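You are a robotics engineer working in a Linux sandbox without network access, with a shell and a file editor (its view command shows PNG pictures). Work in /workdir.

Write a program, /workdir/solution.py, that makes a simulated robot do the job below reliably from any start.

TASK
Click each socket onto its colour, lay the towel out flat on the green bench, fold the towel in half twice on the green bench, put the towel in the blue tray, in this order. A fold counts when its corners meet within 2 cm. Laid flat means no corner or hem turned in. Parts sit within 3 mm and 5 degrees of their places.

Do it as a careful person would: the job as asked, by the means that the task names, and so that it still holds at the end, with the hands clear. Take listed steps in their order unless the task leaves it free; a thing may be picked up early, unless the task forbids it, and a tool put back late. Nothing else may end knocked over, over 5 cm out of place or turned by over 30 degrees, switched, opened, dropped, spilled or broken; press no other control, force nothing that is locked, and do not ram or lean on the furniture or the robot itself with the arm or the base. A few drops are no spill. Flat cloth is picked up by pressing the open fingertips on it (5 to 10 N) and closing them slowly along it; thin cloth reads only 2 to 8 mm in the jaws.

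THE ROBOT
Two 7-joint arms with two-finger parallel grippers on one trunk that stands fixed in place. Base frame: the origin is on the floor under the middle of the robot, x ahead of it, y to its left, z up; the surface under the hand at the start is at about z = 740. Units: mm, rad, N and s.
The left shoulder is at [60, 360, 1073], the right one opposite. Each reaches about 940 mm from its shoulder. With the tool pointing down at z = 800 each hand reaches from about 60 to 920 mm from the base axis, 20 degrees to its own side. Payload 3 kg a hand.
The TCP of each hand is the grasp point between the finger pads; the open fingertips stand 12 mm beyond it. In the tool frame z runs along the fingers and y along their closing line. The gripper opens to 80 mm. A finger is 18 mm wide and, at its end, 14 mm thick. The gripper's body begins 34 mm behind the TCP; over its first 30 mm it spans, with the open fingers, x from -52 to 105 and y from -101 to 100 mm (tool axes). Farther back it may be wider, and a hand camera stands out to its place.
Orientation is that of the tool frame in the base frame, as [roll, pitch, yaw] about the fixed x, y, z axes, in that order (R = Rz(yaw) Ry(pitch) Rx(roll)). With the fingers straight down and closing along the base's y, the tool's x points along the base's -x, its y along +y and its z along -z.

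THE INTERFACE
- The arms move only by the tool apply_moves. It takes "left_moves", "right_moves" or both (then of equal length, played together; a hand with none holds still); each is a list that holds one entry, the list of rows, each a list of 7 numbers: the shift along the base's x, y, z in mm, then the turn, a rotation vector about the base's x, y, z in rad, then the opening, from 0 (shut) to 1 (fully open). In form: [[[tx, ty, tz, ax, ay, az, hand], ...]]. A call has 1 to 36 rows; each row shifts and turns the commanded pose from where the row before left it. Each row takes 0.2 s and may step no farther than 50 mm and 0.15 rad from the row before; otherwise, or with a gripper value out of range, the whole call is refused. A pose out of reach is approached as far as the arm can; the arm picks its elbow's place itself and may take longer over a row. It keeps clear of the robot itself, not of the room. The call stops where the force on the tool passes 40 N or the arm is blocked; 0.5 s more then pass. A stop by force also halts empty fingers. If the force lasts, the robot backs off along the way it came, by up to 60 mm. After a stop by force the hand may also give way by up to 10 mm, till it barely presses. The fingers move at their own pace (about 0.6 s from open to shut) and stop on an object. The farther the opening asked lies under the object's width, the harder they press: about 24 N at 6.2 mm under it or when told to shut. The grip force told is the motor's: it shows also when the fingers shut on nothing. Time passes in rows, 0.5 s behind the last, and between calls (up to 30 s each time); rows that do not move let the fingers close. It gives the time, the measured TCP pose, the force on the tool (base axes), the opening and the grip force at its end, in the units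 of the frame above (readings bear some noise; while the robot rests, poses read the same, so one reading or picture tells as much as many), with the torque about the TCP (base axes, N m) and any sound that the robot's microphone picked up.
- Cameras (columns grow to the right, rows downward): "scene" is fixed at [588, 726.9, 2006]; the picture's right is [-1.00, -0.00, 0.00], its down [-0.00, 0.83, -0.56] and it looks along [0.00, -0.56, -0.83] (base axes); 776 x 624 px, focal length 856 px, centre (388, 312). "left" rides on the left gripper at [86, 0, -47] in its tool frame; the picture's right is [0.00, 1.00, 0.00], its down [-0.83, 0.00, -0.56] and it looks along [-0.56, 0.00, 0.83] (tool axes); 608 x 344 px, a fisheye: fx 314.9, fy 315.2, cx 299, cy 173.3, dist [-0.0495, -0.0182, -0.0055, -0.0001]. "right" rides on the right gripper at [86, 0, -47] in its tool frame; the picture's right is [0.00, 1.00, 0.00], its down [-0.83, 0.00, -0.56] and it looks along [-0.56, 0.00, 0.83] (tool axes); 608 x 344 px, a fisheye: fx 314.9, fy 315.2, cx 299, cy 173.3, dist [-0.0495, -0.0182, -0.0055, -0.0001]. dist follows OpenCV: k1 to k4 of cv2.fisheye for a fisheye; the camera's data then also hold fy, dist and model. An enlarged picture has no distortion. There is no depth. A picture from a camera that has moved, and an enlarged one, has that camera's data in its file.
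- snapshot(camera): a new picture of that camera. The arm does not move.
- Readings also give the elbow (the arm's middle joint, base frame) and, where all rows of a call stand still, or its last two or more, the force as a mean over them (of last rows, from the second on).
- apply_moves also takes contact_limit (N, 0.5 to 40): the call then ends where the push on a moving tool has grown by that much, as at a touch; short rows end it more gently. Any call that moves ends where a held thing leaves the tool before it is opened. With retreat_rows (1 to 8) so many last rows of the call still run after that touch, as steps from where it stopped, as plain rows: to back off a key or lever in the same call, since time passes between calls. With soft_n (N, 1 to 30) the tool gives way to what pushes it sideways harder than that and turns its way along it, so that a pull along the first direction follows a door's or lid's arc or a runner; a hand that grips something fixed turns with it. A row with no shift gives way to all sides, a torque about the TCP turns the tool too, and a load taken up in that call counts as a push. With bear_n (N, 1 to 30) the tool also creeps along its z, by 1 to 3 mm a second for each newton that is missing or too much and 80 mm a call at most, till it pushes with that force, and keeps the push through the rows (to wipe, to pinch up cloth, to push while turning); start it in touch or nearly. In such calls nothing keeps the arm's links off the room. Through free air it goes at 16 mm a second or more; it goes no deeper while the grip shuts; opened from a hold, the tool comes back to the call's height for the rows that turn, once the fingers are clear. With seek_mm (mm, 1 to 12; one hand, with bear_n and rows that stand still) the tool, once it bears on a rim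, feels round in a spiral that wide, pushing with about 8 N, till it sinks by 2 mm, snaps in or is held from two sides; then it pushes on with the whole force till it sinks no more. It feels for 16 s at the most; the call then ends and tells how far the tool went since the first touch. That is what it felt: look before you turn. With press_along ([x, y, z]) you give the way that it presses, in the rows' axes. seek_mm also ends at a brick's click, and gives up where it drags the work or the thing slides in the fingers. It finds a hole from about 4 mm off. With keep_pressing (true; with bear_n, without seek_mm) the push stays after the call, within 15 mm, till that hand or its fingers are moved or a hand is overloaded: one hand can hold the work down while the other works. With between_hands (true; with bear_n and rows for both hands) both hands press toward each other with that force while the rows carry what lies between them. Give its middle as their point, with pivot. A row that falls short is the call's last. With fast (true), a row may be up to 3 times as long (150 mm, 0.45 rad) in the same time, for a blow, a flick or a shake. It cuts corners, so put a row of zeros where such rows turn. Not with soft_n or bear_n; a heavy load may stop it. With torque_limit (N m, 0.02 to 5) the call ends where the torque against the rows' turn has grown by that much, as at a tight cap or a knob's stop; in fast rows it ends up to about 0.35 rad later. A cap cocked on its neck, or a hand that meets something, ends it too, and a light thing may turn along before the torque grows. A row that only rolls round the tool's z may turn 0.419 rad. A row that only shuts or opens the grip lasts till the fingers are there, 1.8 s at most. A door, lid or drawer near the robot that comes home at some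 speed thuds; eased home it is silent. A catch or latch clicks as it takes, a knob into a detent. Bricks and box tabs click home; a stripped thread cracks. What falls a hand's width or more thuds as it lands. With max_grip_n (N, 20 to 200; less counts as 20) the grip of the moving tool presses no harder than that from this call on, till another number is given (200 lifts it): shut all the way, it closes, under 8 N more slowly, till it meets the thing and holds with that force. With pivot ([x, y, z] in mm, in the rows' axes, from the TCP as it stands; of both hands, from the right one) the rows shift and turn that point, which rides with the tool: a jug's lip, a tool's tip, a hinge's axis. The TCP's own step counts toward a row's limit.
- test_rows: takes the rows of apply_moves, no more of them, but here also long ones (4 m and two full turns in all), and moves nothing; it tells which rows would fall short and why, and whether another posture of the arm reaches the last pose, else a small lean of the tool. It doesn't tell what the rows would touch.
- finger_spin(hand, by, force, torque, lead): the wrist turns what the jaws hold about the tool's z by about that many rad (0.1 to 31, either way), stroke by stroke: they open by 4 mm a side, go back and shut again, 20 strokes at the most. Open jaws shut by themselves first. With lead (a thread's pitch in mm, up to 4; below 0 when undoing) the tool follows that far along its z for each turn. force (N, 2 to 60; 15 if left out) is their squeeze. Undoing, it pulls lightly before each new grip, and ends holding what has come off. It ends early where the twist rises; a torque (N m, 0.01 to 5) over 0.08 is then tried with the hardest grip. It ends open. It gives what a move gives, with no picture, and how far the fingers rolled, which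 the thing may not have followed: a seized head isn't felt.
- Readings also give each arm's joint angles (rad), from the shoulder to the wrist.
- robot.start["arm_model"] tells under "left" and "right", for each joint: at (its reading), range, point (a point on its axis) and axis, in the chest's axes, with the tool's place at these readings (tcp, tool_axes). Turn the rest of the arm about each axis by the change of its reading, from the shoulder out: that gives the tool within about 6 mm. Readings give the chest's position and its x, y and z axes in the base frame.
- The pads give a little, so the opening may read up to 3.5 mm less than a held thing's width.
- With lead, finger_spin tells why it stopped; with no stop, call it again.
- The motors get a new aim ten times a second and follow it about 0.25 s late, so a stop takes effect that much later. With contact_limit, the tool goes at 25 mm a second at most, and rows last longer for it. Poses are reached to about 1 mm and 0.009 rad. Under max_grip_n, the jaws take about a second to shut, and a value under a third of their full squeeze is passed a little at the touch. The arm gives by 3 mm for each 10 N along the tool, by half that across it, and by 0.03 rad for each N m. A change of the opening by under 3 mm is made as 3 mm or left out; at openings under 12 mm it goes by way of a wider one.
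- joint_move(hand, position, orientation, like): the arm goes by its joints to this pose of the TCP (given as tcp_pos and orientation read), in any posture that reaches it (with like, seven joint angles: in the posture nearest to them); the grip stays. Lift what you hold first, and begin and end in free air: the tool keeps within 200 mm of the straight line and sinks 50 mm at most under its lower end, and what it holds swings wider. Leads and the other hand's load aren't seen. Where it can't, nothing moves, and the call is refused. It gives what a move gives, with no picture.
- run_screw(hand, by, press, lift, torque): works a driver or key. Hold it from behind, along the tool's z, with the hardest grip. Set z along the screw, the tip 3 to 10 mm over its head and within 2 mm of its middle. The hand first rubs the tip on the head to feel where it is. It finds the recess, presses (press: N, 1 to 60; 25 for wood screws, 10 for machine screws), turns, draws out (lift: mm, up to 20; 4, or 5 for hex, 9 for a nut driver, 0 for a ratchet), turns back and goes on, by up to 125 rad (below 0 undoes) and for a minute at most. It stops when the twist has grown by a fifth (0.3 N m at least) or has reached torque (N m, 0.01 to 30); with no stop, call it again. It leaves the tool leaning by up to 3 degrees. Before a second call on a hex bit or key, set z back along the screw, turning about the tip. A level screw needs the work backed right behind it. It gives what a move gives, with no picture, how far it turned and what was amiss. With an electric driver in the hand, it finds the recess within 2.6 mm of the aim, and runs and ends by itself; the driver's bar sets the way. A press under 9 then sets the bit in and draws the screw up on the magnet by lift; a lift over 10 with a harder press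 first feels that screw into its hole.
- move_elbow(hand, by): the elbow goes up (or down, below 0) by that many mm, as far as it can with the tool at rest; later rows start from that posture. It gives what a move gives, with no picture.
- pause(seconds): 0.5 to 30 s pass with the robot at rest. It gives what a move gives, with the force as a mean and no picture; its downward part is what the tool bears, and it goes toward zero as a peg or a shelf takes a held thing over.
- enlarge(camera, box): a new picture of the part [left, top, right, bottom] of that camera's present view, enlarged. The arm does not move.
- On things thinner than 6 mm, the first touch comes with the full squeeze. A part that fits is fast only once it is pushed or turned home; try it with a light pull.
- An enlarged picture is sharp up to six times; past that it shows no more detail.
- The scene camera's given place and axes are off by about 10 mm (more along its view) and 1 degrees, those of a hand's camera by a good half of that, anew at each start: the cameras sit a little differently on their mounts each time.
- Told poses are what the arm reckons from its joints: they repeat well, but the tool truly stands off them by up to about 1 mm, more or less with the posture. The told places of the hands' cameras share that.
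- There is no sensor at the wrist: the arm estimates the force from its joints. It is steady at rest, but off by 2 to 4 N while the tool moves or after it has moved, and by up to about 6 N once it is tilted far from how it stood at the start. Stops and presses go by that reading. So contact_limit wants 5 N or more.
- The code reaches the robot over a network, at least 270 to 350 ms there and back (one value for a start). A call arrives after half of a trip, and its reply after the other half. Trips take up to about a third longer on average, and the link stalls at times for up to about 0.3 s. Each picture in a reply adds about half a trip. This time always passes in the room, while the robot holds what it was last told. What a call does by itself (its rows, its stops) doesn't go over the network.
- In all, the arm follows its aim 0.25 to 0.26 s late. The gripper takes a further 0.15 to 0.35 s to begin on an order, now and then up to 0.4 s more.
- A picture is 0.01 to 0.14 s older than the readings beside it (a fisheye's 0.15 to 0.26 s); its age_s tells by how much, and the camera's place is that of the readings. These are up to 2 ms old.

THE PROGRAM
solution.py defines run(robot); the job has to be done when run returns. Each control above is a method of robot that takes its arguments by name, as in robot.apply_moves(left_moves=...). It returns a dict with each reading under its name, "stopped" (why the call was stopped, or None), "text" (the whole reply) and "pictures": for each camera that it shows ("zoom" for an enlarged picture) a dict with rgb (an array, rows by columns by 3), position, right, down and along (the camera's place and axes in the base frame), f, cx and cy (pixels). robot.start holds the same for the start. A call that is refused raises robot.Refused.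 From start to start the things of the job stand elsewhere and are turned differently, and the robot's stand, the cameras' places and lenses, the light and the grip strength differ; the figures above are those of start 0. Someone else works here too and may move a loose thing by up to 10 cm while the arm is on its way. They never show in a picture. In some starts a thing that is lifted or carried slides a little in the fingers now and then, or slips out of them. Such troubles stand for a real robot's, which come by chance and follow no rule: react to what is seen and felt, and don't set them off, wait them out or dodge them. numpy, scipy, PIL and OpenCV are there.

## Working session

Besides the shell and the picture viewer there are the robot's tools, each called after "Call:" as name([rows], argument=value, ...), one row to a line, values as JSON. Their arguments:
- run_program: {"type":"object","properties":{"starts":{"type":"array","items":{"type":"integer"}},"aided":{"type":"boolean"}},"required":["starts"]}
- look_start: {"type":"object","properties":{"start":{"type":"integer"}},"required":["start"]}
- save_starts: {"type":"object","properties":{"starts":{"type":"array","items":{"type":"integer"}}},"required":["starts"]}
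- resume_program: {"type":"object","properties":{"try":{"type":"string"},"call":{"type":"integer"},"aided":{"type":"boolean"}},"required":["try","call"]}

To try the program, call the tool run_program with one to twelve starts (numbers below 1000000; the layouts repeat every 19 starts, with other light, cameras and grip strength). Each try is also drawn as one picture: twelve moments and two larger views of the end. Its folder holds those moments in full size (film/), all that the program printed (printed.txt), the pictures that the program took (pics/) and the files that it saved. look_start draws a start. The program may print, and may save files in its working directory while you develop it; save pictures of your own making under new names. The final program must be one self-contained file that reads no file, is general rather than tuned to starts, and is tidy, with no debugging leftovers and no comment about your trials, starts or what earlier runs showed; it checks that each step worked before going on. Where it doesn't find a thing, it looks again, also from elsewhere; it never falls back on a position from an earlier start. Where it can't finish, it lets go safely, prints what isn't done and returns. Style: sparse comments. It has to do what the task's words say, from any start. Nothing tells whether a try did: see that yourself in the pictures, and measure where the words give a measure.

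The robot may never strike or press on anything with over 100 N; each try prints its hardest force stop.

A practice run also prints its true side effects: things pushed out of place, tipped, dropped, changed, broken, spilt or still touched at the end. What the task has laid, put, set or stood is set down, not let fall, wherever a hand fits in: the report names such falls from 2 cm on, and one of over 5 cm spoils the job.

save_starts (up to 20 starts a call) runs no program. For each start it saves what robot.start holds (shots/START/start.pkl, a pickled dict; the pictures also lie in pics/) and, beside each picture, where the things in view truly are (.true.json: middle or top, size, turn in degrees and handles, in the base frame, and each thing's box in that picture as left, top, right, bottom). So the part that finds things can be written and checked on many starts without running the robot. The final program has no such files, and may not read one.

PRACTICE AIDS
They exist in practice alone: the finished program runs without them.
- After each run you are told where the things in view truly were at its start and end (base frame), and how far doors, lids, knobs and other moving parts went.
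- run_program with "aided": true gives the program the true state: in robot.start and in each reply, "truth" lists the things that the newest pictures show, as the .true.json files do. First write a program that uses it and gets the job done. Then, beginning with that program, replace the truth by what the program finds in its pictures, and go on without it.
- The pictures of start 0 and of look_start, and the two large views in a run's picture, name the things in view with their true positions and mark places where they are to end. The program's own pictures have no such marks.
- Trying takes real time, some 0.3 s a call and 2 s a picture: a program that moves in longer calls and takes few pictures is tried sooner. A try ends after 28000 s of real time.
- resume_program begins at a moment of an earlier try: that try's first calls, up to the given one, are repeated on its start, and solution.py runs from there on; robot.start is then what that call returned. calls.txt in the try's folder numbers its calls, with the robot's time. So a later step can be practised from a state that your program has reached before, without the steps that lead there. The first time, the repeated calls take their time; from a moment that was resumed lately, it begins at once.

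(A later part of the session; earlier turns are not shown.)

```bash
cd /workdir; ls; ls src dev; wc -l src/*; cat src/10_head.py src/20_view.py
```

```text
dev
pics
runs
shots
solution.py
src
start0
dev:
base.py
build.sh
cal.pkl
hooks.py
last.sh
layouts.py
ld.py
lg.sh
m0.png
m1.png
m2.png
m3.png
m4.png
mont.py
old_80.py
pics.py
q.py
socks.pkl
state.py
sum.sh
surveys.pkl
t.py
tab.py
v.png
x1.py
x10.py
x11.py
x2.py
x3.py
x4.py
x5.py
x6.py
x7.py
x8.py
x9.py
x_core.py
xc.py
xp.py
xr.py
xt.py

src:
10_head.py
20_view.py
30_rail.py
40_sockets.py
50_arms.py
60_socket_job.py
70_cloth.py
75_tray.py
80_towel_job.py
   85 src/10_head.py
  168 src/20_view.py
  157 src/30_rail.py
  138 src/40_sockets.py
  197 src/50_arms.py
  415 src/60_socket_job.py
  118 src/70_cloth.py
   82 src/75_tray.py
  460 src/80_towel_job.py
 1820 total
"""Clicks the sockets onto their rail, then spreads the towel, folds it twice and lays it in the tray.

Units are mm, rad and N in the robot's base frame.
"""
from itertools import islice, permutations, product

import cv2
import numpy as np
from scipy.ndimage import gaussian_filter1d, minimum_filter1d
from scipy.optimize import least_squares
from scipy.spatial.transform import Rotation

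HANDS = ("left", "right")
SIDE = {"left": 1, "right": -1}
BENCH = 740.0
UP = np.array([0.0, 0.0, 1.0])
DOWN = np.diag([-1.0, 1.0, -1.0])
SQUARE = np.array([[1.0, 1], [-1, 1], [-1, -1], [1, -1]])


class Trouble(Exception):
    """A step did not work out; it may be tried again."""


def rot(vector):
    return Rotation.from_rotvec(vector).as_matrix()


def rotvec(matrix):
    return Rotation.from_matrix(matrix).as_rotvec()


def tool(yaw=0.0, pitch=0.0):
    """Fingers down, turned by yaw; a positive pitch lifts the camera."""
    return rot([0, 0, yaw]) @ rot([0, pitch, 0]) @ DOWN


def norm(v):
    return float(np.linalg.norm(v))


def unit(v):
    v = np.asarray(v, float)
    return v / (np.linalg.norm(v, axis=-1, keepdims=True) + 1e-12)


def at(xy, z):
    return np.array([xy[0], xy[1], z], float)


def heading(v):
    return float(np.arctan2(v[1], v[0]))


def way(angle):
    return np.array([np.cos(angle), np.sin(angle)])


def across(v):
    return np.array([-v[1], v[0]])


def wrap(angle):
    return (angle + np.pi) % (2 * np.pi) - np.pi


def frame_along(z, x=(1.0, 0.0, 0.0)):
    """A frame with the given z axis whose x axis is as near to x as can be."""
    z = unit(z)
    y = np.cross(z, x)
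    if norm(y) < 1e-6:
        y = np.cross(z, [0, 1.0, 0])
    y = unit(y)
    return np.column_stack([np.cross(y, z), y, z])


def turn_between(a, b):
    """The least turn, as a rotation vector, that takes direction a to direction b."""
    return unit(np.cross(a, b)) * np.arccos(np.clip(a @ b, -1, 1))


def box_corners(low, high):
    return np.array([[x, y, z] for x in (low[0], high[0]) for y in (low[1], high[1]) for z in (low[2], high[2])], float)


# ---------------------------------------------------------------- pictures

COLOURS = ("pink", "red", "orange", "yellow", "green", "blue", "purple", "white")
HUES = ((347, 16, 0.18, 0.72), (3, 12, 0.55, 9), (24, 12, 0.58, 9), (48, 14, 0.55, 9),
        (122, 30, 0.42, 9), (218, 24, 0.35, 9), (272, 32, 0.2, 9))


def ramp(x, low, high):
    return np.clip((x - low) / (high - low), 0, 1)


def hue_sat_val(rgb):
    hsv = cv2.cvtColor(np.asarray(rgb, np.float32).reshape(-1, 1, 3) / 255, cv2.COLOR_RGB2HSV)
    return np.moveaxis(hsv.reshape(np.shape(rgb)), -1, 0)


def likeness(rgb, colour):
    """How well pixels match one of COLOURS, from 0 to 1."""
    hue, sat, val = hue_sat_val(rgb)
    if COLOURS[colour] == "white":
        return ramp(sat, 0.3, 0.2) * ramp(val, 0.15, 0.3)
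    middle, spread, palest, deepest = HUES[colour]
    off = np.abs((hue - middle + 180) % 360 - 180)
    return (ramp(off, spread, spread / 2) * ramp(sat, palest - 0.06, palest + 0.06)
            * ramp(sat, deepest + 0.06, deepest - 0.06) * ramp(val, 0.05, 0.1))


def blur(image, sigma):
    return cv2.GaussianBlur(np.asarray(image, np.float32), (0, 0), sigma)


def disc(radius):
    return cv2.getStructuringElement(cv2.MORPH_ELLIPSE, (2 * int(radius) + 1,) * 2)


def lattice(reach, step):
    line = np.arange(-reach, reach + step / 2, step)
    return np.stack(np.meshgrid(line, line, [0.0]), -1).reshape(-1, 3)


def camera_pose(picture):
    return np.array(picture["position"], float), np.column_stack([picture["right"], picture["down"], picture["along"]])


class View:
    """A picture without distortion; mount is the camera's error as a shift and a turn in its own axes."""

    def __init__(self, picture, camera, mount):
        self.camera = camera
        self.img = blur(picture["rgb"], 0.8)
        self.told = camera_pose(picture)
        self.f = picture["f"]
        self.centre = np.array([picture["cx"], picture["cy"]]) - 0.5
        self.free = np.ones(self.img.shape[:2], np.float32)
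        self.fields = {}
        self.set_mount(mount)

    def set_mount(self, mount):
        p, axes = self.told
        self.p, self.axes = p + axes @ mount[:3], axes @ rot(mount[3:])

    def project(self, points):
        q = (np.asarray(points, float) - self.p) @ self.axes
        return self.centre + self.f * q[..., :2] / np.maximum(q[..., 2:], 1e-3)

    def scale(self, point):
        """Pixels per mm at a point."""
        return self.f / max((point - self.p) @ self.axes[:, 2], 20.0)

    def hide(self, points):
        """Leaves out the part of the picture that a convex thing covers."""
        uv = np.clip(self.project(points), -9999, 9999).astype(np.int32)
        cv2.fillConvexPoly(self.free, cv2.convexHull(uv), 0)

    def sample(self, uv, image=None):
        image = self.img if image is None else image
        flat = np.clip(uv.reshape(-1, 2), -9, 9999).astype(np.float32)
        grid = np.resize(flat, (-(-len(flat) // 1024), 1024, 2))
        out = cv2.remap(image, grid, None, cv2.INTER_LINEAR)
        return out.reshape((-1,) + image.shape[2:])[:len(flat)].reshape(uv.shape[:-1] + image.shape[2:])

    def sees(self, points):
        return self.sample(self.project(points), self.free)

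    def flatten(self, grid, z):
        """The picture laid onto a level plane, and where that plane is in view."""
        uv = self.project(grid.points(z))
        return self.sample(uv), self.sample(uv, self.free)

    def edge_field(self, sigma):
        """The way of the edges at each pixel (as a doubled angle), whatever their contrast."""
        sigma = max(round(2 * sigma) / 2, 0.5)
        if sigma not in self.fields:
            self.fields[sigma] = blur(edge_ways(blur(self.img, 0.3 + sigma / 3)), sigma) * self.free[..., None]
        return self.fields[sigma]


def edge_ways(image):
    gx, gy = (cv2.Sobel(image, cv2.CV_32F, *d, scale=0.125) for d in ((1, 0), (0, 1)))
    xx, yy, xy = (gx * gx).sum(2), (gy * gy).sum(2), (gx * gy).sum(2)
    return np.dstack([xx - yy, 2 * xy]) / (xx + yy + 12)[..., None]


class Grid:
    """A map of a rectangle of the bench: rows run along x, columns along y."""

    def __init__(self, low, high, cell):
        self.low, self.cell = np.array(low[:2], float), cell
        self.xy = np.stack(np.meshgrid(*(np.arange(a, b, cell) for a, b in zip(low[:2], high[:2])), indexing="ij"), -1)
        self.shape = self.xy.shape[:2]

    def points(self, z):
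        return np.dstack([self.xy, np.full(self.shape, z)])

    def pixel(self, xy):
        return ((np.asarray(xy)[..., :2] - self.low) / self.cell)[..., ::-1]

    def place(self, pixel):
        return self.low + np.asarray(pixel, float)[..., ::-1] * self.cell

    def paint(self, outline):
        mask = np.zeros(self.shape, np.uint8)
        cv2.fillPoly(mask, [np.round(self.pixel(outline)).astype(np.int32)], 1)
        return mask > 0

    def peaks(self, score, count, apart):
        score, found = score.copy(), []
        while len(found) < count and score.max() > 0:
            found.append(self.xy[np.unravel_index(score.argmax(), self.shape)])
            score[np.linalg.norm(self.xy - found[-1], axis=2) < apart] = 0
        return found

    def find_rectangle(self, evidence, half, headings):
        """The middle and heading of the rectangle with the most evidence in it and the least round it."""
        reach = int(np.hypot(*half) / self.cell + 8)
        around = Grid([-reach * self.cell] * 2, [(reach + 0.5) * self.cell] * 2, self.cell)
        best = (-np.inf, None, 0.0)
        for angle in headings:
            out = (np.abs(around.xy @ np.column_stack([way(angle), across(way(angle))])) - half).max(2)
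            kernel = np.clip(-out / self.cell, -1, 1) * (out < 15) * np.where(out > -15, 1, 0.2)
            score = cv2.filter2D(np.float32(evidence), -1, np.float32(kernel / np.abs(kernel).sum()), borderType=0)
            if score.max() > best[0]:
                best = (score.max(), self.xy[np.unravel_index(score.argmax(), self.shape)], angle)
        return Rectangle(best[1], best[2], half), best[0]


class Rectangle:
    def __init__(self, middle, angle, half):
        self.middle, self.angle, self.half = np.array(middle, float), angle, np.array(half, float)
        self.axes = np.column_stack([way(angle), across(way(angle))])

    def outline(self, margin=0.0):
        return self.middle + SQUARE * (self.half + margin) @ self.axes.T

    def rim(self, z):
        corners = self.outline()
        return np.array([at(xy, z) for xy in np.linspace(corners, np.roll(corners, 1, 0), 50).reshape(-1, 2)])

    def outside(self, xy):
        """How far points lie outside; negative within."""
        return (np.abs((np.asarray(xy)[..., :2] - self.middle) @ self.axes) - self.half).max(-1)


def bench_likeness(rgb):
    hue, sat, val = hue_sat_val(rgb)
    return ramp(np.abs(hue - 128), 55, 42) * ramp(sat, 0.12, 0.2) * ramp(val, 0.04, 0.08)
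```

```bash
cd /workdir; cat src/50_arms.py; cat src/70_cloth.py
```

```text
# ---------------------------------------------------------------- the arms

def bearing(hand, p):
    return heading([p[0] - 60, p[1] - 360 * SIDE[hand]])


def wrist_angle(hand, p, yaw):
    """The yaw as the wrist would turn to it, and how far that is from the middle of its range."""
    middle = bearing(hand, p) - 0.785 * SIDE[hand]
    return middle + wrap(yaw - middle), abs(wrap(yaw - middle))


def lean_and_yaw(hand, p, axes):
    lean = turn_between(-UP, axes[:, 2])
    return np.r_[lean, wrist_angle(hand, p, heading(-(rot(-lean) @ axes)[:, 0]))[0]]


def skeleton(hand, p, axes):
    """Balls (x, y, z, radius) that stand for an arm with its elbow up, and how far its wrist is from its shoulder."""
    shoulder = np.array([60.0, 360 * SIDE[hand], 1073])
    flange = p - 207 * axes[:, 2]
    wrist = flange + 88 * unit(np.cross(axes[:, 2], np.cross(shoulder - flange, axes[:, 2])))
    span = norm(wrist - shoulder)
    along = np.clip((span ** 2 + 327 ** 2 - 393 ** 2) / (2 * span), -327, 327)
    frame = frame_along(wrist - shoulder, UP)
    elbow = shoulder + frame @ [np.sqrt(327 ** 2 - along ** 2), 0, along]
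    limbs = ((p + axes @ [0, -75, -65], p + axes @ [0, 75, -65], 32), (p, p + axes @ [85, 0, -80], 30),
             (p - 130 * axes[:, 2], p - 230 * axes[:, 2], 55), (flange, wrist, 62), (wrist, elbow, 72), (elbow, shoulder, 70))
    return np.concatenate([np.c_[np.linspace(a, b, 8), [radius] * 8] for a, b, radius in limbs]), span


def in_reach(hand, p, axes):
    return 228 < skeleton(hand, p, axes)[1] < 703


def arms_apart(poses):
    """The least distance between the arms at these poses."""
    a, b = (skeleton(hand, *poses[hand][:2])[0] for hand in HANDS)
    return (np.linalg.norm(a[:, None, :3] - b[:, :3], axis=2) - a[:, 3:] - b[:, 3]).min()


def clearance(p, axes, opening, obstacles):
    """The least distance of the gripper from the bench and from a cloud of points."""
    gap = opening / 2
    boxes = np.array([[[-9, gap, -20], [9, gap + 15, 12.5]], [[-13, gap, -34], [13, gap + 30, -17]],
                      [[-24, 0, -150], [24, 102, -34]], [[-52, 0, -150], [-24, 50, -49]],
                      [[24, 0, -150], [96, 30, -50]], [[24, 0, -150], [106, 30, -62]]])
    local = (obstacles - p) @ axes
    local[:, 1] = np.abs(local[:, 1])
    outside = np.maximum(np.maximum(boxes[:, :1] - local, local - boxes[:, 1:]), 0)
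    corners = np.concatenate([box_corners(low * [1, 0, 1] - high * [0, 1, 0], high) for low, high in boxes])
    return min(np.linalg.norm(outside, axis=2).min(initial=99), (p + corners @ axes.T)[:, 2].min() - BENCH + 3)


class Arms:
    """Both arms and the cameras. A goal is (position, axes, opening in mm); None or nothing keeps what is."""

    def __init__(self, robot):
        self.robot, self.now = robot, robot.start
        self.opening = {hand: min(80.0, self.width(hand)) for hand in HANDS}
        self.mounts = {camera: np.zeros(6) for camera in ("scene",) + HANDS}
        self.eyes = {}
        for hand in HANDS:
            p, axes = self.pose(hand)
            eye, eye_axes = camera_pose(robot.start["pictures"][hand])
            self.eyes[hand] = (axes.T @ (eye - p), axes.T @ eye_axes)

    def pose(self, hand):
        return self.tcp(hand), Rotation.from_euler("xyz", self.now[hand + "_orientation"]).as_matrix()

    def tcp(self, hand):
        return np.array(self.now[hand + "_tcp_pos"], float)

    def width(self, hand):
        return self.now[hand + "_gripper_width"]

    def plan(self, goals, step):
        goals = {hand: g if isinstance(g, list) else [g] for hand, g in goals.items()}
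        state = {hand: (*self.pose(hand), self.opening[hand]) for hand in goals}
        rows = {hand: [] for hand in goals}
        for legs in zip(*goals.values()):
            spans, count = {}, 1
            for hand, leg in zip(goals, legs):
                old = state[hand]
                new = state[hand] = tuple(o if n is None else n for o, n in zip(old, (*leg, None, None)))
                a, b = lean_and_yaw(hand, *old[:2]), lean_and_yaw(hand, *new[:2])
                spans[hand] = (new[0] - old[0], a, b)
                count = max(count, norm(new[0] - old[0]) / step, (norm(b[:3] - a[:3]) + abs(b[3] - a[3])) / 0.14)
            count = int(np.ceil(count))
            for hand, (shift, a, b) in spans.items():
                turns = [rot(q[:3]) @ tool(q[3]) for q in np.linspace(a, b, count + 1)]
                rows[hand] += [[*shift / count, *rotvec(s @ r.T), state[hand][2] / 80] for r, s in zip(turns, turns[1:])]
        return rows

    def play(self, rows, **options):
        """Plays the rows; gives the reason if they were stopped."""
        for first in range(0, len(next(iter(rows.values()))), 36):
            part = {hand: [[float(x) for x in row] for row in r[first:first + 36]] for hand, r in rows.items()}
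            self.now = self.robot.apply_moves(**{hand + "_moves": [r] for hand, r in part.items()}, **options)
            self.opening.update({hand: 80 * r[-1][6] for hand, r in part.items()})
            if self.now["stopped"]:
                return self.now["stopped"]
        return None

    def move(self, goals, step=45.0, **options):
        return self.play(self.plan(goals, step), **options)

    def go(self, hand, *goals, step=45.0):
        """A move of one hand that has to arrive."""
        self.travel({hand: list(goals)}, step)

    def travel(self, goals, step=45.0):
        ends = {hand: [goal[0] for goal in legs if goal[0] is not None][-1] for hand, legs in goals.items()}
        for _ in range(2):
            stopped = self.move(goals, step)
            miss = max(norm(self.tcp(hand) - end) for hand, end in ends.items())
            if stopped or miss < 3 or miss > 20:
                break
            goals = {hand: (end,) for hand, end in ends.items()}
        if stopped or miss > 6:
            raise Trouble(f"a hand did not get through: {stopped or 'out of reach'}")

    def grip(self, hands, openings, **options):
        return self.play({hand: [[0] * 6 + [o / 80] for o in openings] for hand in hands}, **options)

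    def wait(self, seconds):
        self.now = self.robot.pause(seconds=seconds)

    def reaches(self, hand, *goals):
        """Whether the last goal is in reach by way of the others."""
        steps = np.array(self.plan({hand: list(goals)}, 45.0)[hand])
        rows = []
        for part in np.array_split(steps, min(len(steps), 36)):
            turn = np.linalg.multi_dot([np.eye(3)] + [rot(row[3:6]) for row in part[::-1]])
            rows.append([float(x) for x in (*part[:, :3].sum(0), *rotvec(turn), 1)])
        try:
            return "would fall short" not in self.robot.test_rows(**{hand + "_moves": [rows]})["text"]
        except self.robot.Refused:
            return False

    def rise(self, hand, z):
        if self.tcp(hand)[2] < z:
            self.move({hand: (at(self.tcp(hand), z),)})

    def park(self, *hands):
        """Takes hands up and aside, out of each other's way."""
        self.move({hand: [(at(self.tcp(hand), max(self.tcp(hand)[2], BENCH + 150)),),
                          (at((400, 560 * SIDE[hand]), BENCH + 330), tool(), 80)] for hand in hands})

    def straighten(self, hand):
        """Brings an arm whose elbow has wandered back to the upright posture; the hand has to be in free air."""
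        p, axes = self.pose(hand)
        joints, side, aim = self.now[hand + "_joint angles"], SIDE[hand], bearing(hand, p)
        elbow = skeleton(hand, p, axes)[0][39, :3]
        if norm(elbow - self.now[hand + "_elbow"]) < 60 and abs(joints[2]) < 1.2:
            return
        lean = np.arctan2((elbow[:2] - [60, 360 * side]) @ way(aim), elbow[2] - 1073) - 0.255
        like = [-side * aim, lean, 0, joints[3], 0, np.pi - lean - joints[3], side * (lean_and_yaw(hand, p, axes)[3] - aim)]
        try:
            self.now = self.robot.joint_move(hand=hand, position=p.tolist(), orientation=self.now[hand + "_orientation"],
                                             like=[float(q) for q in like])
        except self.robot.Refused as refused:
            note("REFUSED", refused)
            self.now = self.robot.move_elbow(hand=hand, by=300)
        note("straightened", hand, np.array(joints), np.array(self.now[hand + "_joint angles"]), norm(elbow - self.now[hand + "_elbow"]))

    def viewpoint(self, hand, point, yaw, pitch, distance):
        """The pose from which the hand's camera looks straight at a point."""
        axes = tool(yaw, pitch)
        eye, eye_axes = self.eyes[hand]
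        return point - axes @ (eye + distance * eye_axes[:, 2]), axes

    def look(self, camera, point, radius):
        """An enlarged picture of a ball round a point, with the fingers marked as hiding what is behind them."""
        picture = self.robot.start["pictures"][camera]
        eye, eye_axes = camera_pose(picture)
        if camera in HANDS:
            p, axes = self.pose(camera)
            eye, eye_axes = p + axes @ self.eyes[camera][0], axes @ self.eyes[camera][1]
        q = (point - eye) @ eye_axes
        off = np.arctan2(norm(q[:2]), q[2])
        off = off * (1 + picture["dist"][0] * off ** 2) if camera in HANDS else np.tan(off)
        size = np.array(picture["rgb"].shape[1::-1])
        half = picture["f"] * np.arctan2(radius, norm(q))
        middle = np.clip([picture["cx"], picture["cy"]] + picture["f"] * off * unit(q[:2]), 10, size - 10)
        box = np.r_[np.maximum(middle - half, 0), np.minimum(middle + half, size)]
        reply = self.robot.enlarge(camera=camera, box=[int(b) for b in box])
        view = View(reply["pictures"]["zoom"], camera, self.mounts[camera])
        if camera in HANDS:
            gap, margin = self.width(camera) / 2, 0.5 if self.mounts[camera].any() else 6.0
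            finger = np.r_[box_corners([-9 - margin, gap - margin, -20], [9 + margin, gap + 15 + margin, 12 + margin]),
                           box_corners([-14, gap + 10, -40], [14, gap + 36, -34])]
            for side in (1, -1):
                view.hide(p + finger * [1, side, 1] @ axes.T)
        return view


# ---------------------------------------------------------------- seeing the towel

CLOTH = BENCH + 1.5
TOWEL = 372.0


def cloth_evidence(rgb):
    """Positive on the red towel, negative on the green bench and the blue tray."""
    r, g, b = np.moveaxis(rgb, -1, 0)
    red = np.clip((r - np.maximum(g, b)) / (r + g + 12) / 0.08, -1, 1)
    return np.where(red > 0, red * ramp((g - b) / (np.abs(r - b) + 6), 0.45, 0.3), red)


def largest_part(mask):
    outlines = cv2.findContours(np.uint8(mask), cv2.RETR_EXTERNAL, cv2.CHAIN_APPROX_NONE)[0]
    return max(outlines, key=cv2.contourArea)[:, 0] if outlines else np.zeros((1, 2), np.int32)


def even_outline(points):
    """A closed outline, anticlockwise and smoothed, with a point to each mm."""
    points = gaussian_filter1d(points, 1.5, axis=0, mode="wrap")
    if cv2.contourArea(np.float32(points), True) < 0:
        points = points[::-1]
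    points = np.r_[points, points[:1]]
    run = np.r_[0, np.cumsum(np.linalg.norm(np.diff(points, axis=0), axis=1))]
    return np.column_stack([np.interp(np.arange(0, run[-1] + 1e-9), run, points[:, k]) for k in (0, 1)])


class Tip:
    """A place where the towel sticks out; crisp is the chance that it is one of the towel's own corners."""

    def __init__(self, xy, inward, crisp):
        self.xy, self.inward, self.crisp = xy, inward, crisp


class Towel:
    """The towel's footprint: what all views agree that it covers."""

    def __init__(self, views, middle, left_out=(), z=CLOTH):
        self.grid = grid = Grid(middle - 400, middle + 400, 1.0)
        self.maps = [view.flatten(grid, z) for view in views]
        self.evidence = np.array([np.where(free > 0.9, cloth_evidence(rgb), 0) for rgb, free in self.maps])
        covered = (self.evidence > 0.5).any(0) & ~(self.evidence < 0).any(0)
        for outline in left_out:
            covered &= ~grid.paint(outline)
        self.outline = even_outline(grid.place(largest_part(cv2.morphologyEx(np.uint8(covered), cv2.MORPH_OPEN, disc(1)))))
        self.mask = grid.paint(self.outline)
        self.share = self.mask.sum() / TOWEL ** 2
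        self.middle = grid.xy[self.mask].mean(0)
        if self.share > 0.05:
            self.measure_lift()
            self.fit_sides()

    def measure_lift(self):
        """How far the views differ along the outline: little at a flat hem, more at a fold."""
        along = unit(np.roll(self.outline, -4, 0) - np.roll(self.outline, 4, 0))
        beyond = self.outline[:, None] - across(along.T).T[:, None] * np.arange(0.5, 14)[:, None]
        column, row = np.moveaxis(np.clip(np.round(self.grid.pixel(beyond)).astype(int), 0, len(self.mask) - 1), -1, 0)
        self.lift = np.sort((self.evidence[:, row, column] > 0).sum(2), axis=0)[-2]

    def fit_sides(self):
        """Fits four straight sides; side k runs anticlockwise from corner k to the next."""
        middle, size, degrees = cv2.minAreaRect(np.float32(self.outline))
        rough = Rectangle(middle, np.radians(degrees), np.array(size) / 2).outline()
        ways = unit(np.roll(rough, -1, 0) - rough)
        self.nearest = np.array([(self.outline - c) @ across(w) for c, w in zip(rough, ways)]).argmin(0)
        lines = []
        for k in range(4):
            points = self.outline[self.nearest == k]
            points = points if len(points) > 20 else np.linspace(rough[k], rough[(k + 1) % 4], 9)
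            vx, vy, x, y = cv2.fitLine(np.float32(points), cv2.DIST_L1, 0, 0.01, 0.01).ravel()
            along = np.array([vx, vy]) * np.sign(ways[k] @ [vx, vy])
            lines.append((-across(along), np.array([x, y])) if along @ ways[k] > 0.9 else (-across(ways[k]), rough[k]))
        self.normals = np.array([normal for normal, _ in lines], float)
        offsets = np.array([normal @ point for normal, point in lines])
        self.corners = np.array([np.linalg.solve(self.normals[[k - 1, k]], offsets[[k - 1, k]]) for k in range(4)])
        self.lengths = np.linalg.norm(np.roll(self.corners, -1, 0) - self.corners, axis=1)
        self.gaps = np.linalg.norm(self.corners[:, None] - self.outline, axis=2).min(1)
        astray = np.abs(self.outline @ self.normals.T - offsets).min(1)
        self.astray = np.array([astray[self.nearest == k].max(initial=0) for k in range(4)])

    def facing(self, direction):
        """The side that looks most nearly this way."""
        return int((self.normals @ direction).argmax())

    def on_side(self, k, shift=0.0):
        """The outline's point at the middle of a side, or so far anticlockwise from it."""
        k %= 4
        along = across(self.normals[k])
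        aim = (self.corners[k] + self.corners[(k + 1) % 4]) / 2 + shift * along
        near = self.outline[np.argsort(np.linalg.norm(self.outline - aim, axis=1))[:25]]
        return aim + self.normals[k] * np.median((near - aim) @ self.normals[k])

    def is_oblong(self, k, length, breadth, slack, gap):
        """Whether it is a clean rectangle whose side k has this length."""
        return (np.abs(np.roll(self.lengths, -k) - [length, breadth] * 2).max() < slack
                and max(self.gaps.max(), self.astray.max()) < gap)

    def tips(self):
        def angles(reach):
            ahead, behind = (np.roll(self.outline, n, 0) - self.outline for n in (-reach, reach))
            return (np.arctan2(behind[:, 1], behind[:, 0]) - np.arctan2(ahead[:, 1], ahead[:, 0])) % (2 * np.pi)

        close, angle, wide = angles(8), angles(22), angles(45)
        found = []
        for k in np.flatnonzero((angle == minimum_filter1d(angle, 41, mode="wrap")) & (angle < 2.6)):
            near = self.grid.xy[self.mask & (np.linalg.norm(self.grid.xy - self.outline[k], axis=2) < 45)]
            lift = max(self.lift.take(k + side * np.arange(6, 41), mode="wrap").mean() for side in (-1, 1))
            odds = 3.8 - 2.8 * max(close[k] - 1.9, 0) - 1.1 * abs(wide[k] - 1.6) - 1.6 * np.log1p(lift)
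            found.append(Tip(self.outline[k], unit(near.mean(0) - self.outline[k]), 1 / (1 + np.exp(-odds))))
        return found

    def still_at(self, view, xy):
        """Whether a new picture shows the outline round a place as it was."""
        rgb, free = view.flatten(self.grid, CLOTH)
        seen = (free > 0.9) & (np.linalg.norm(self.grid.xy - xy, axis=2) < 50)
        evidence = cloth_evidence(rgb[seen])
        return np.where(self.mask[seen], evidence < -0.3, evidence > 0.3).sum() < 0.1 * seen.sum() + 50
```

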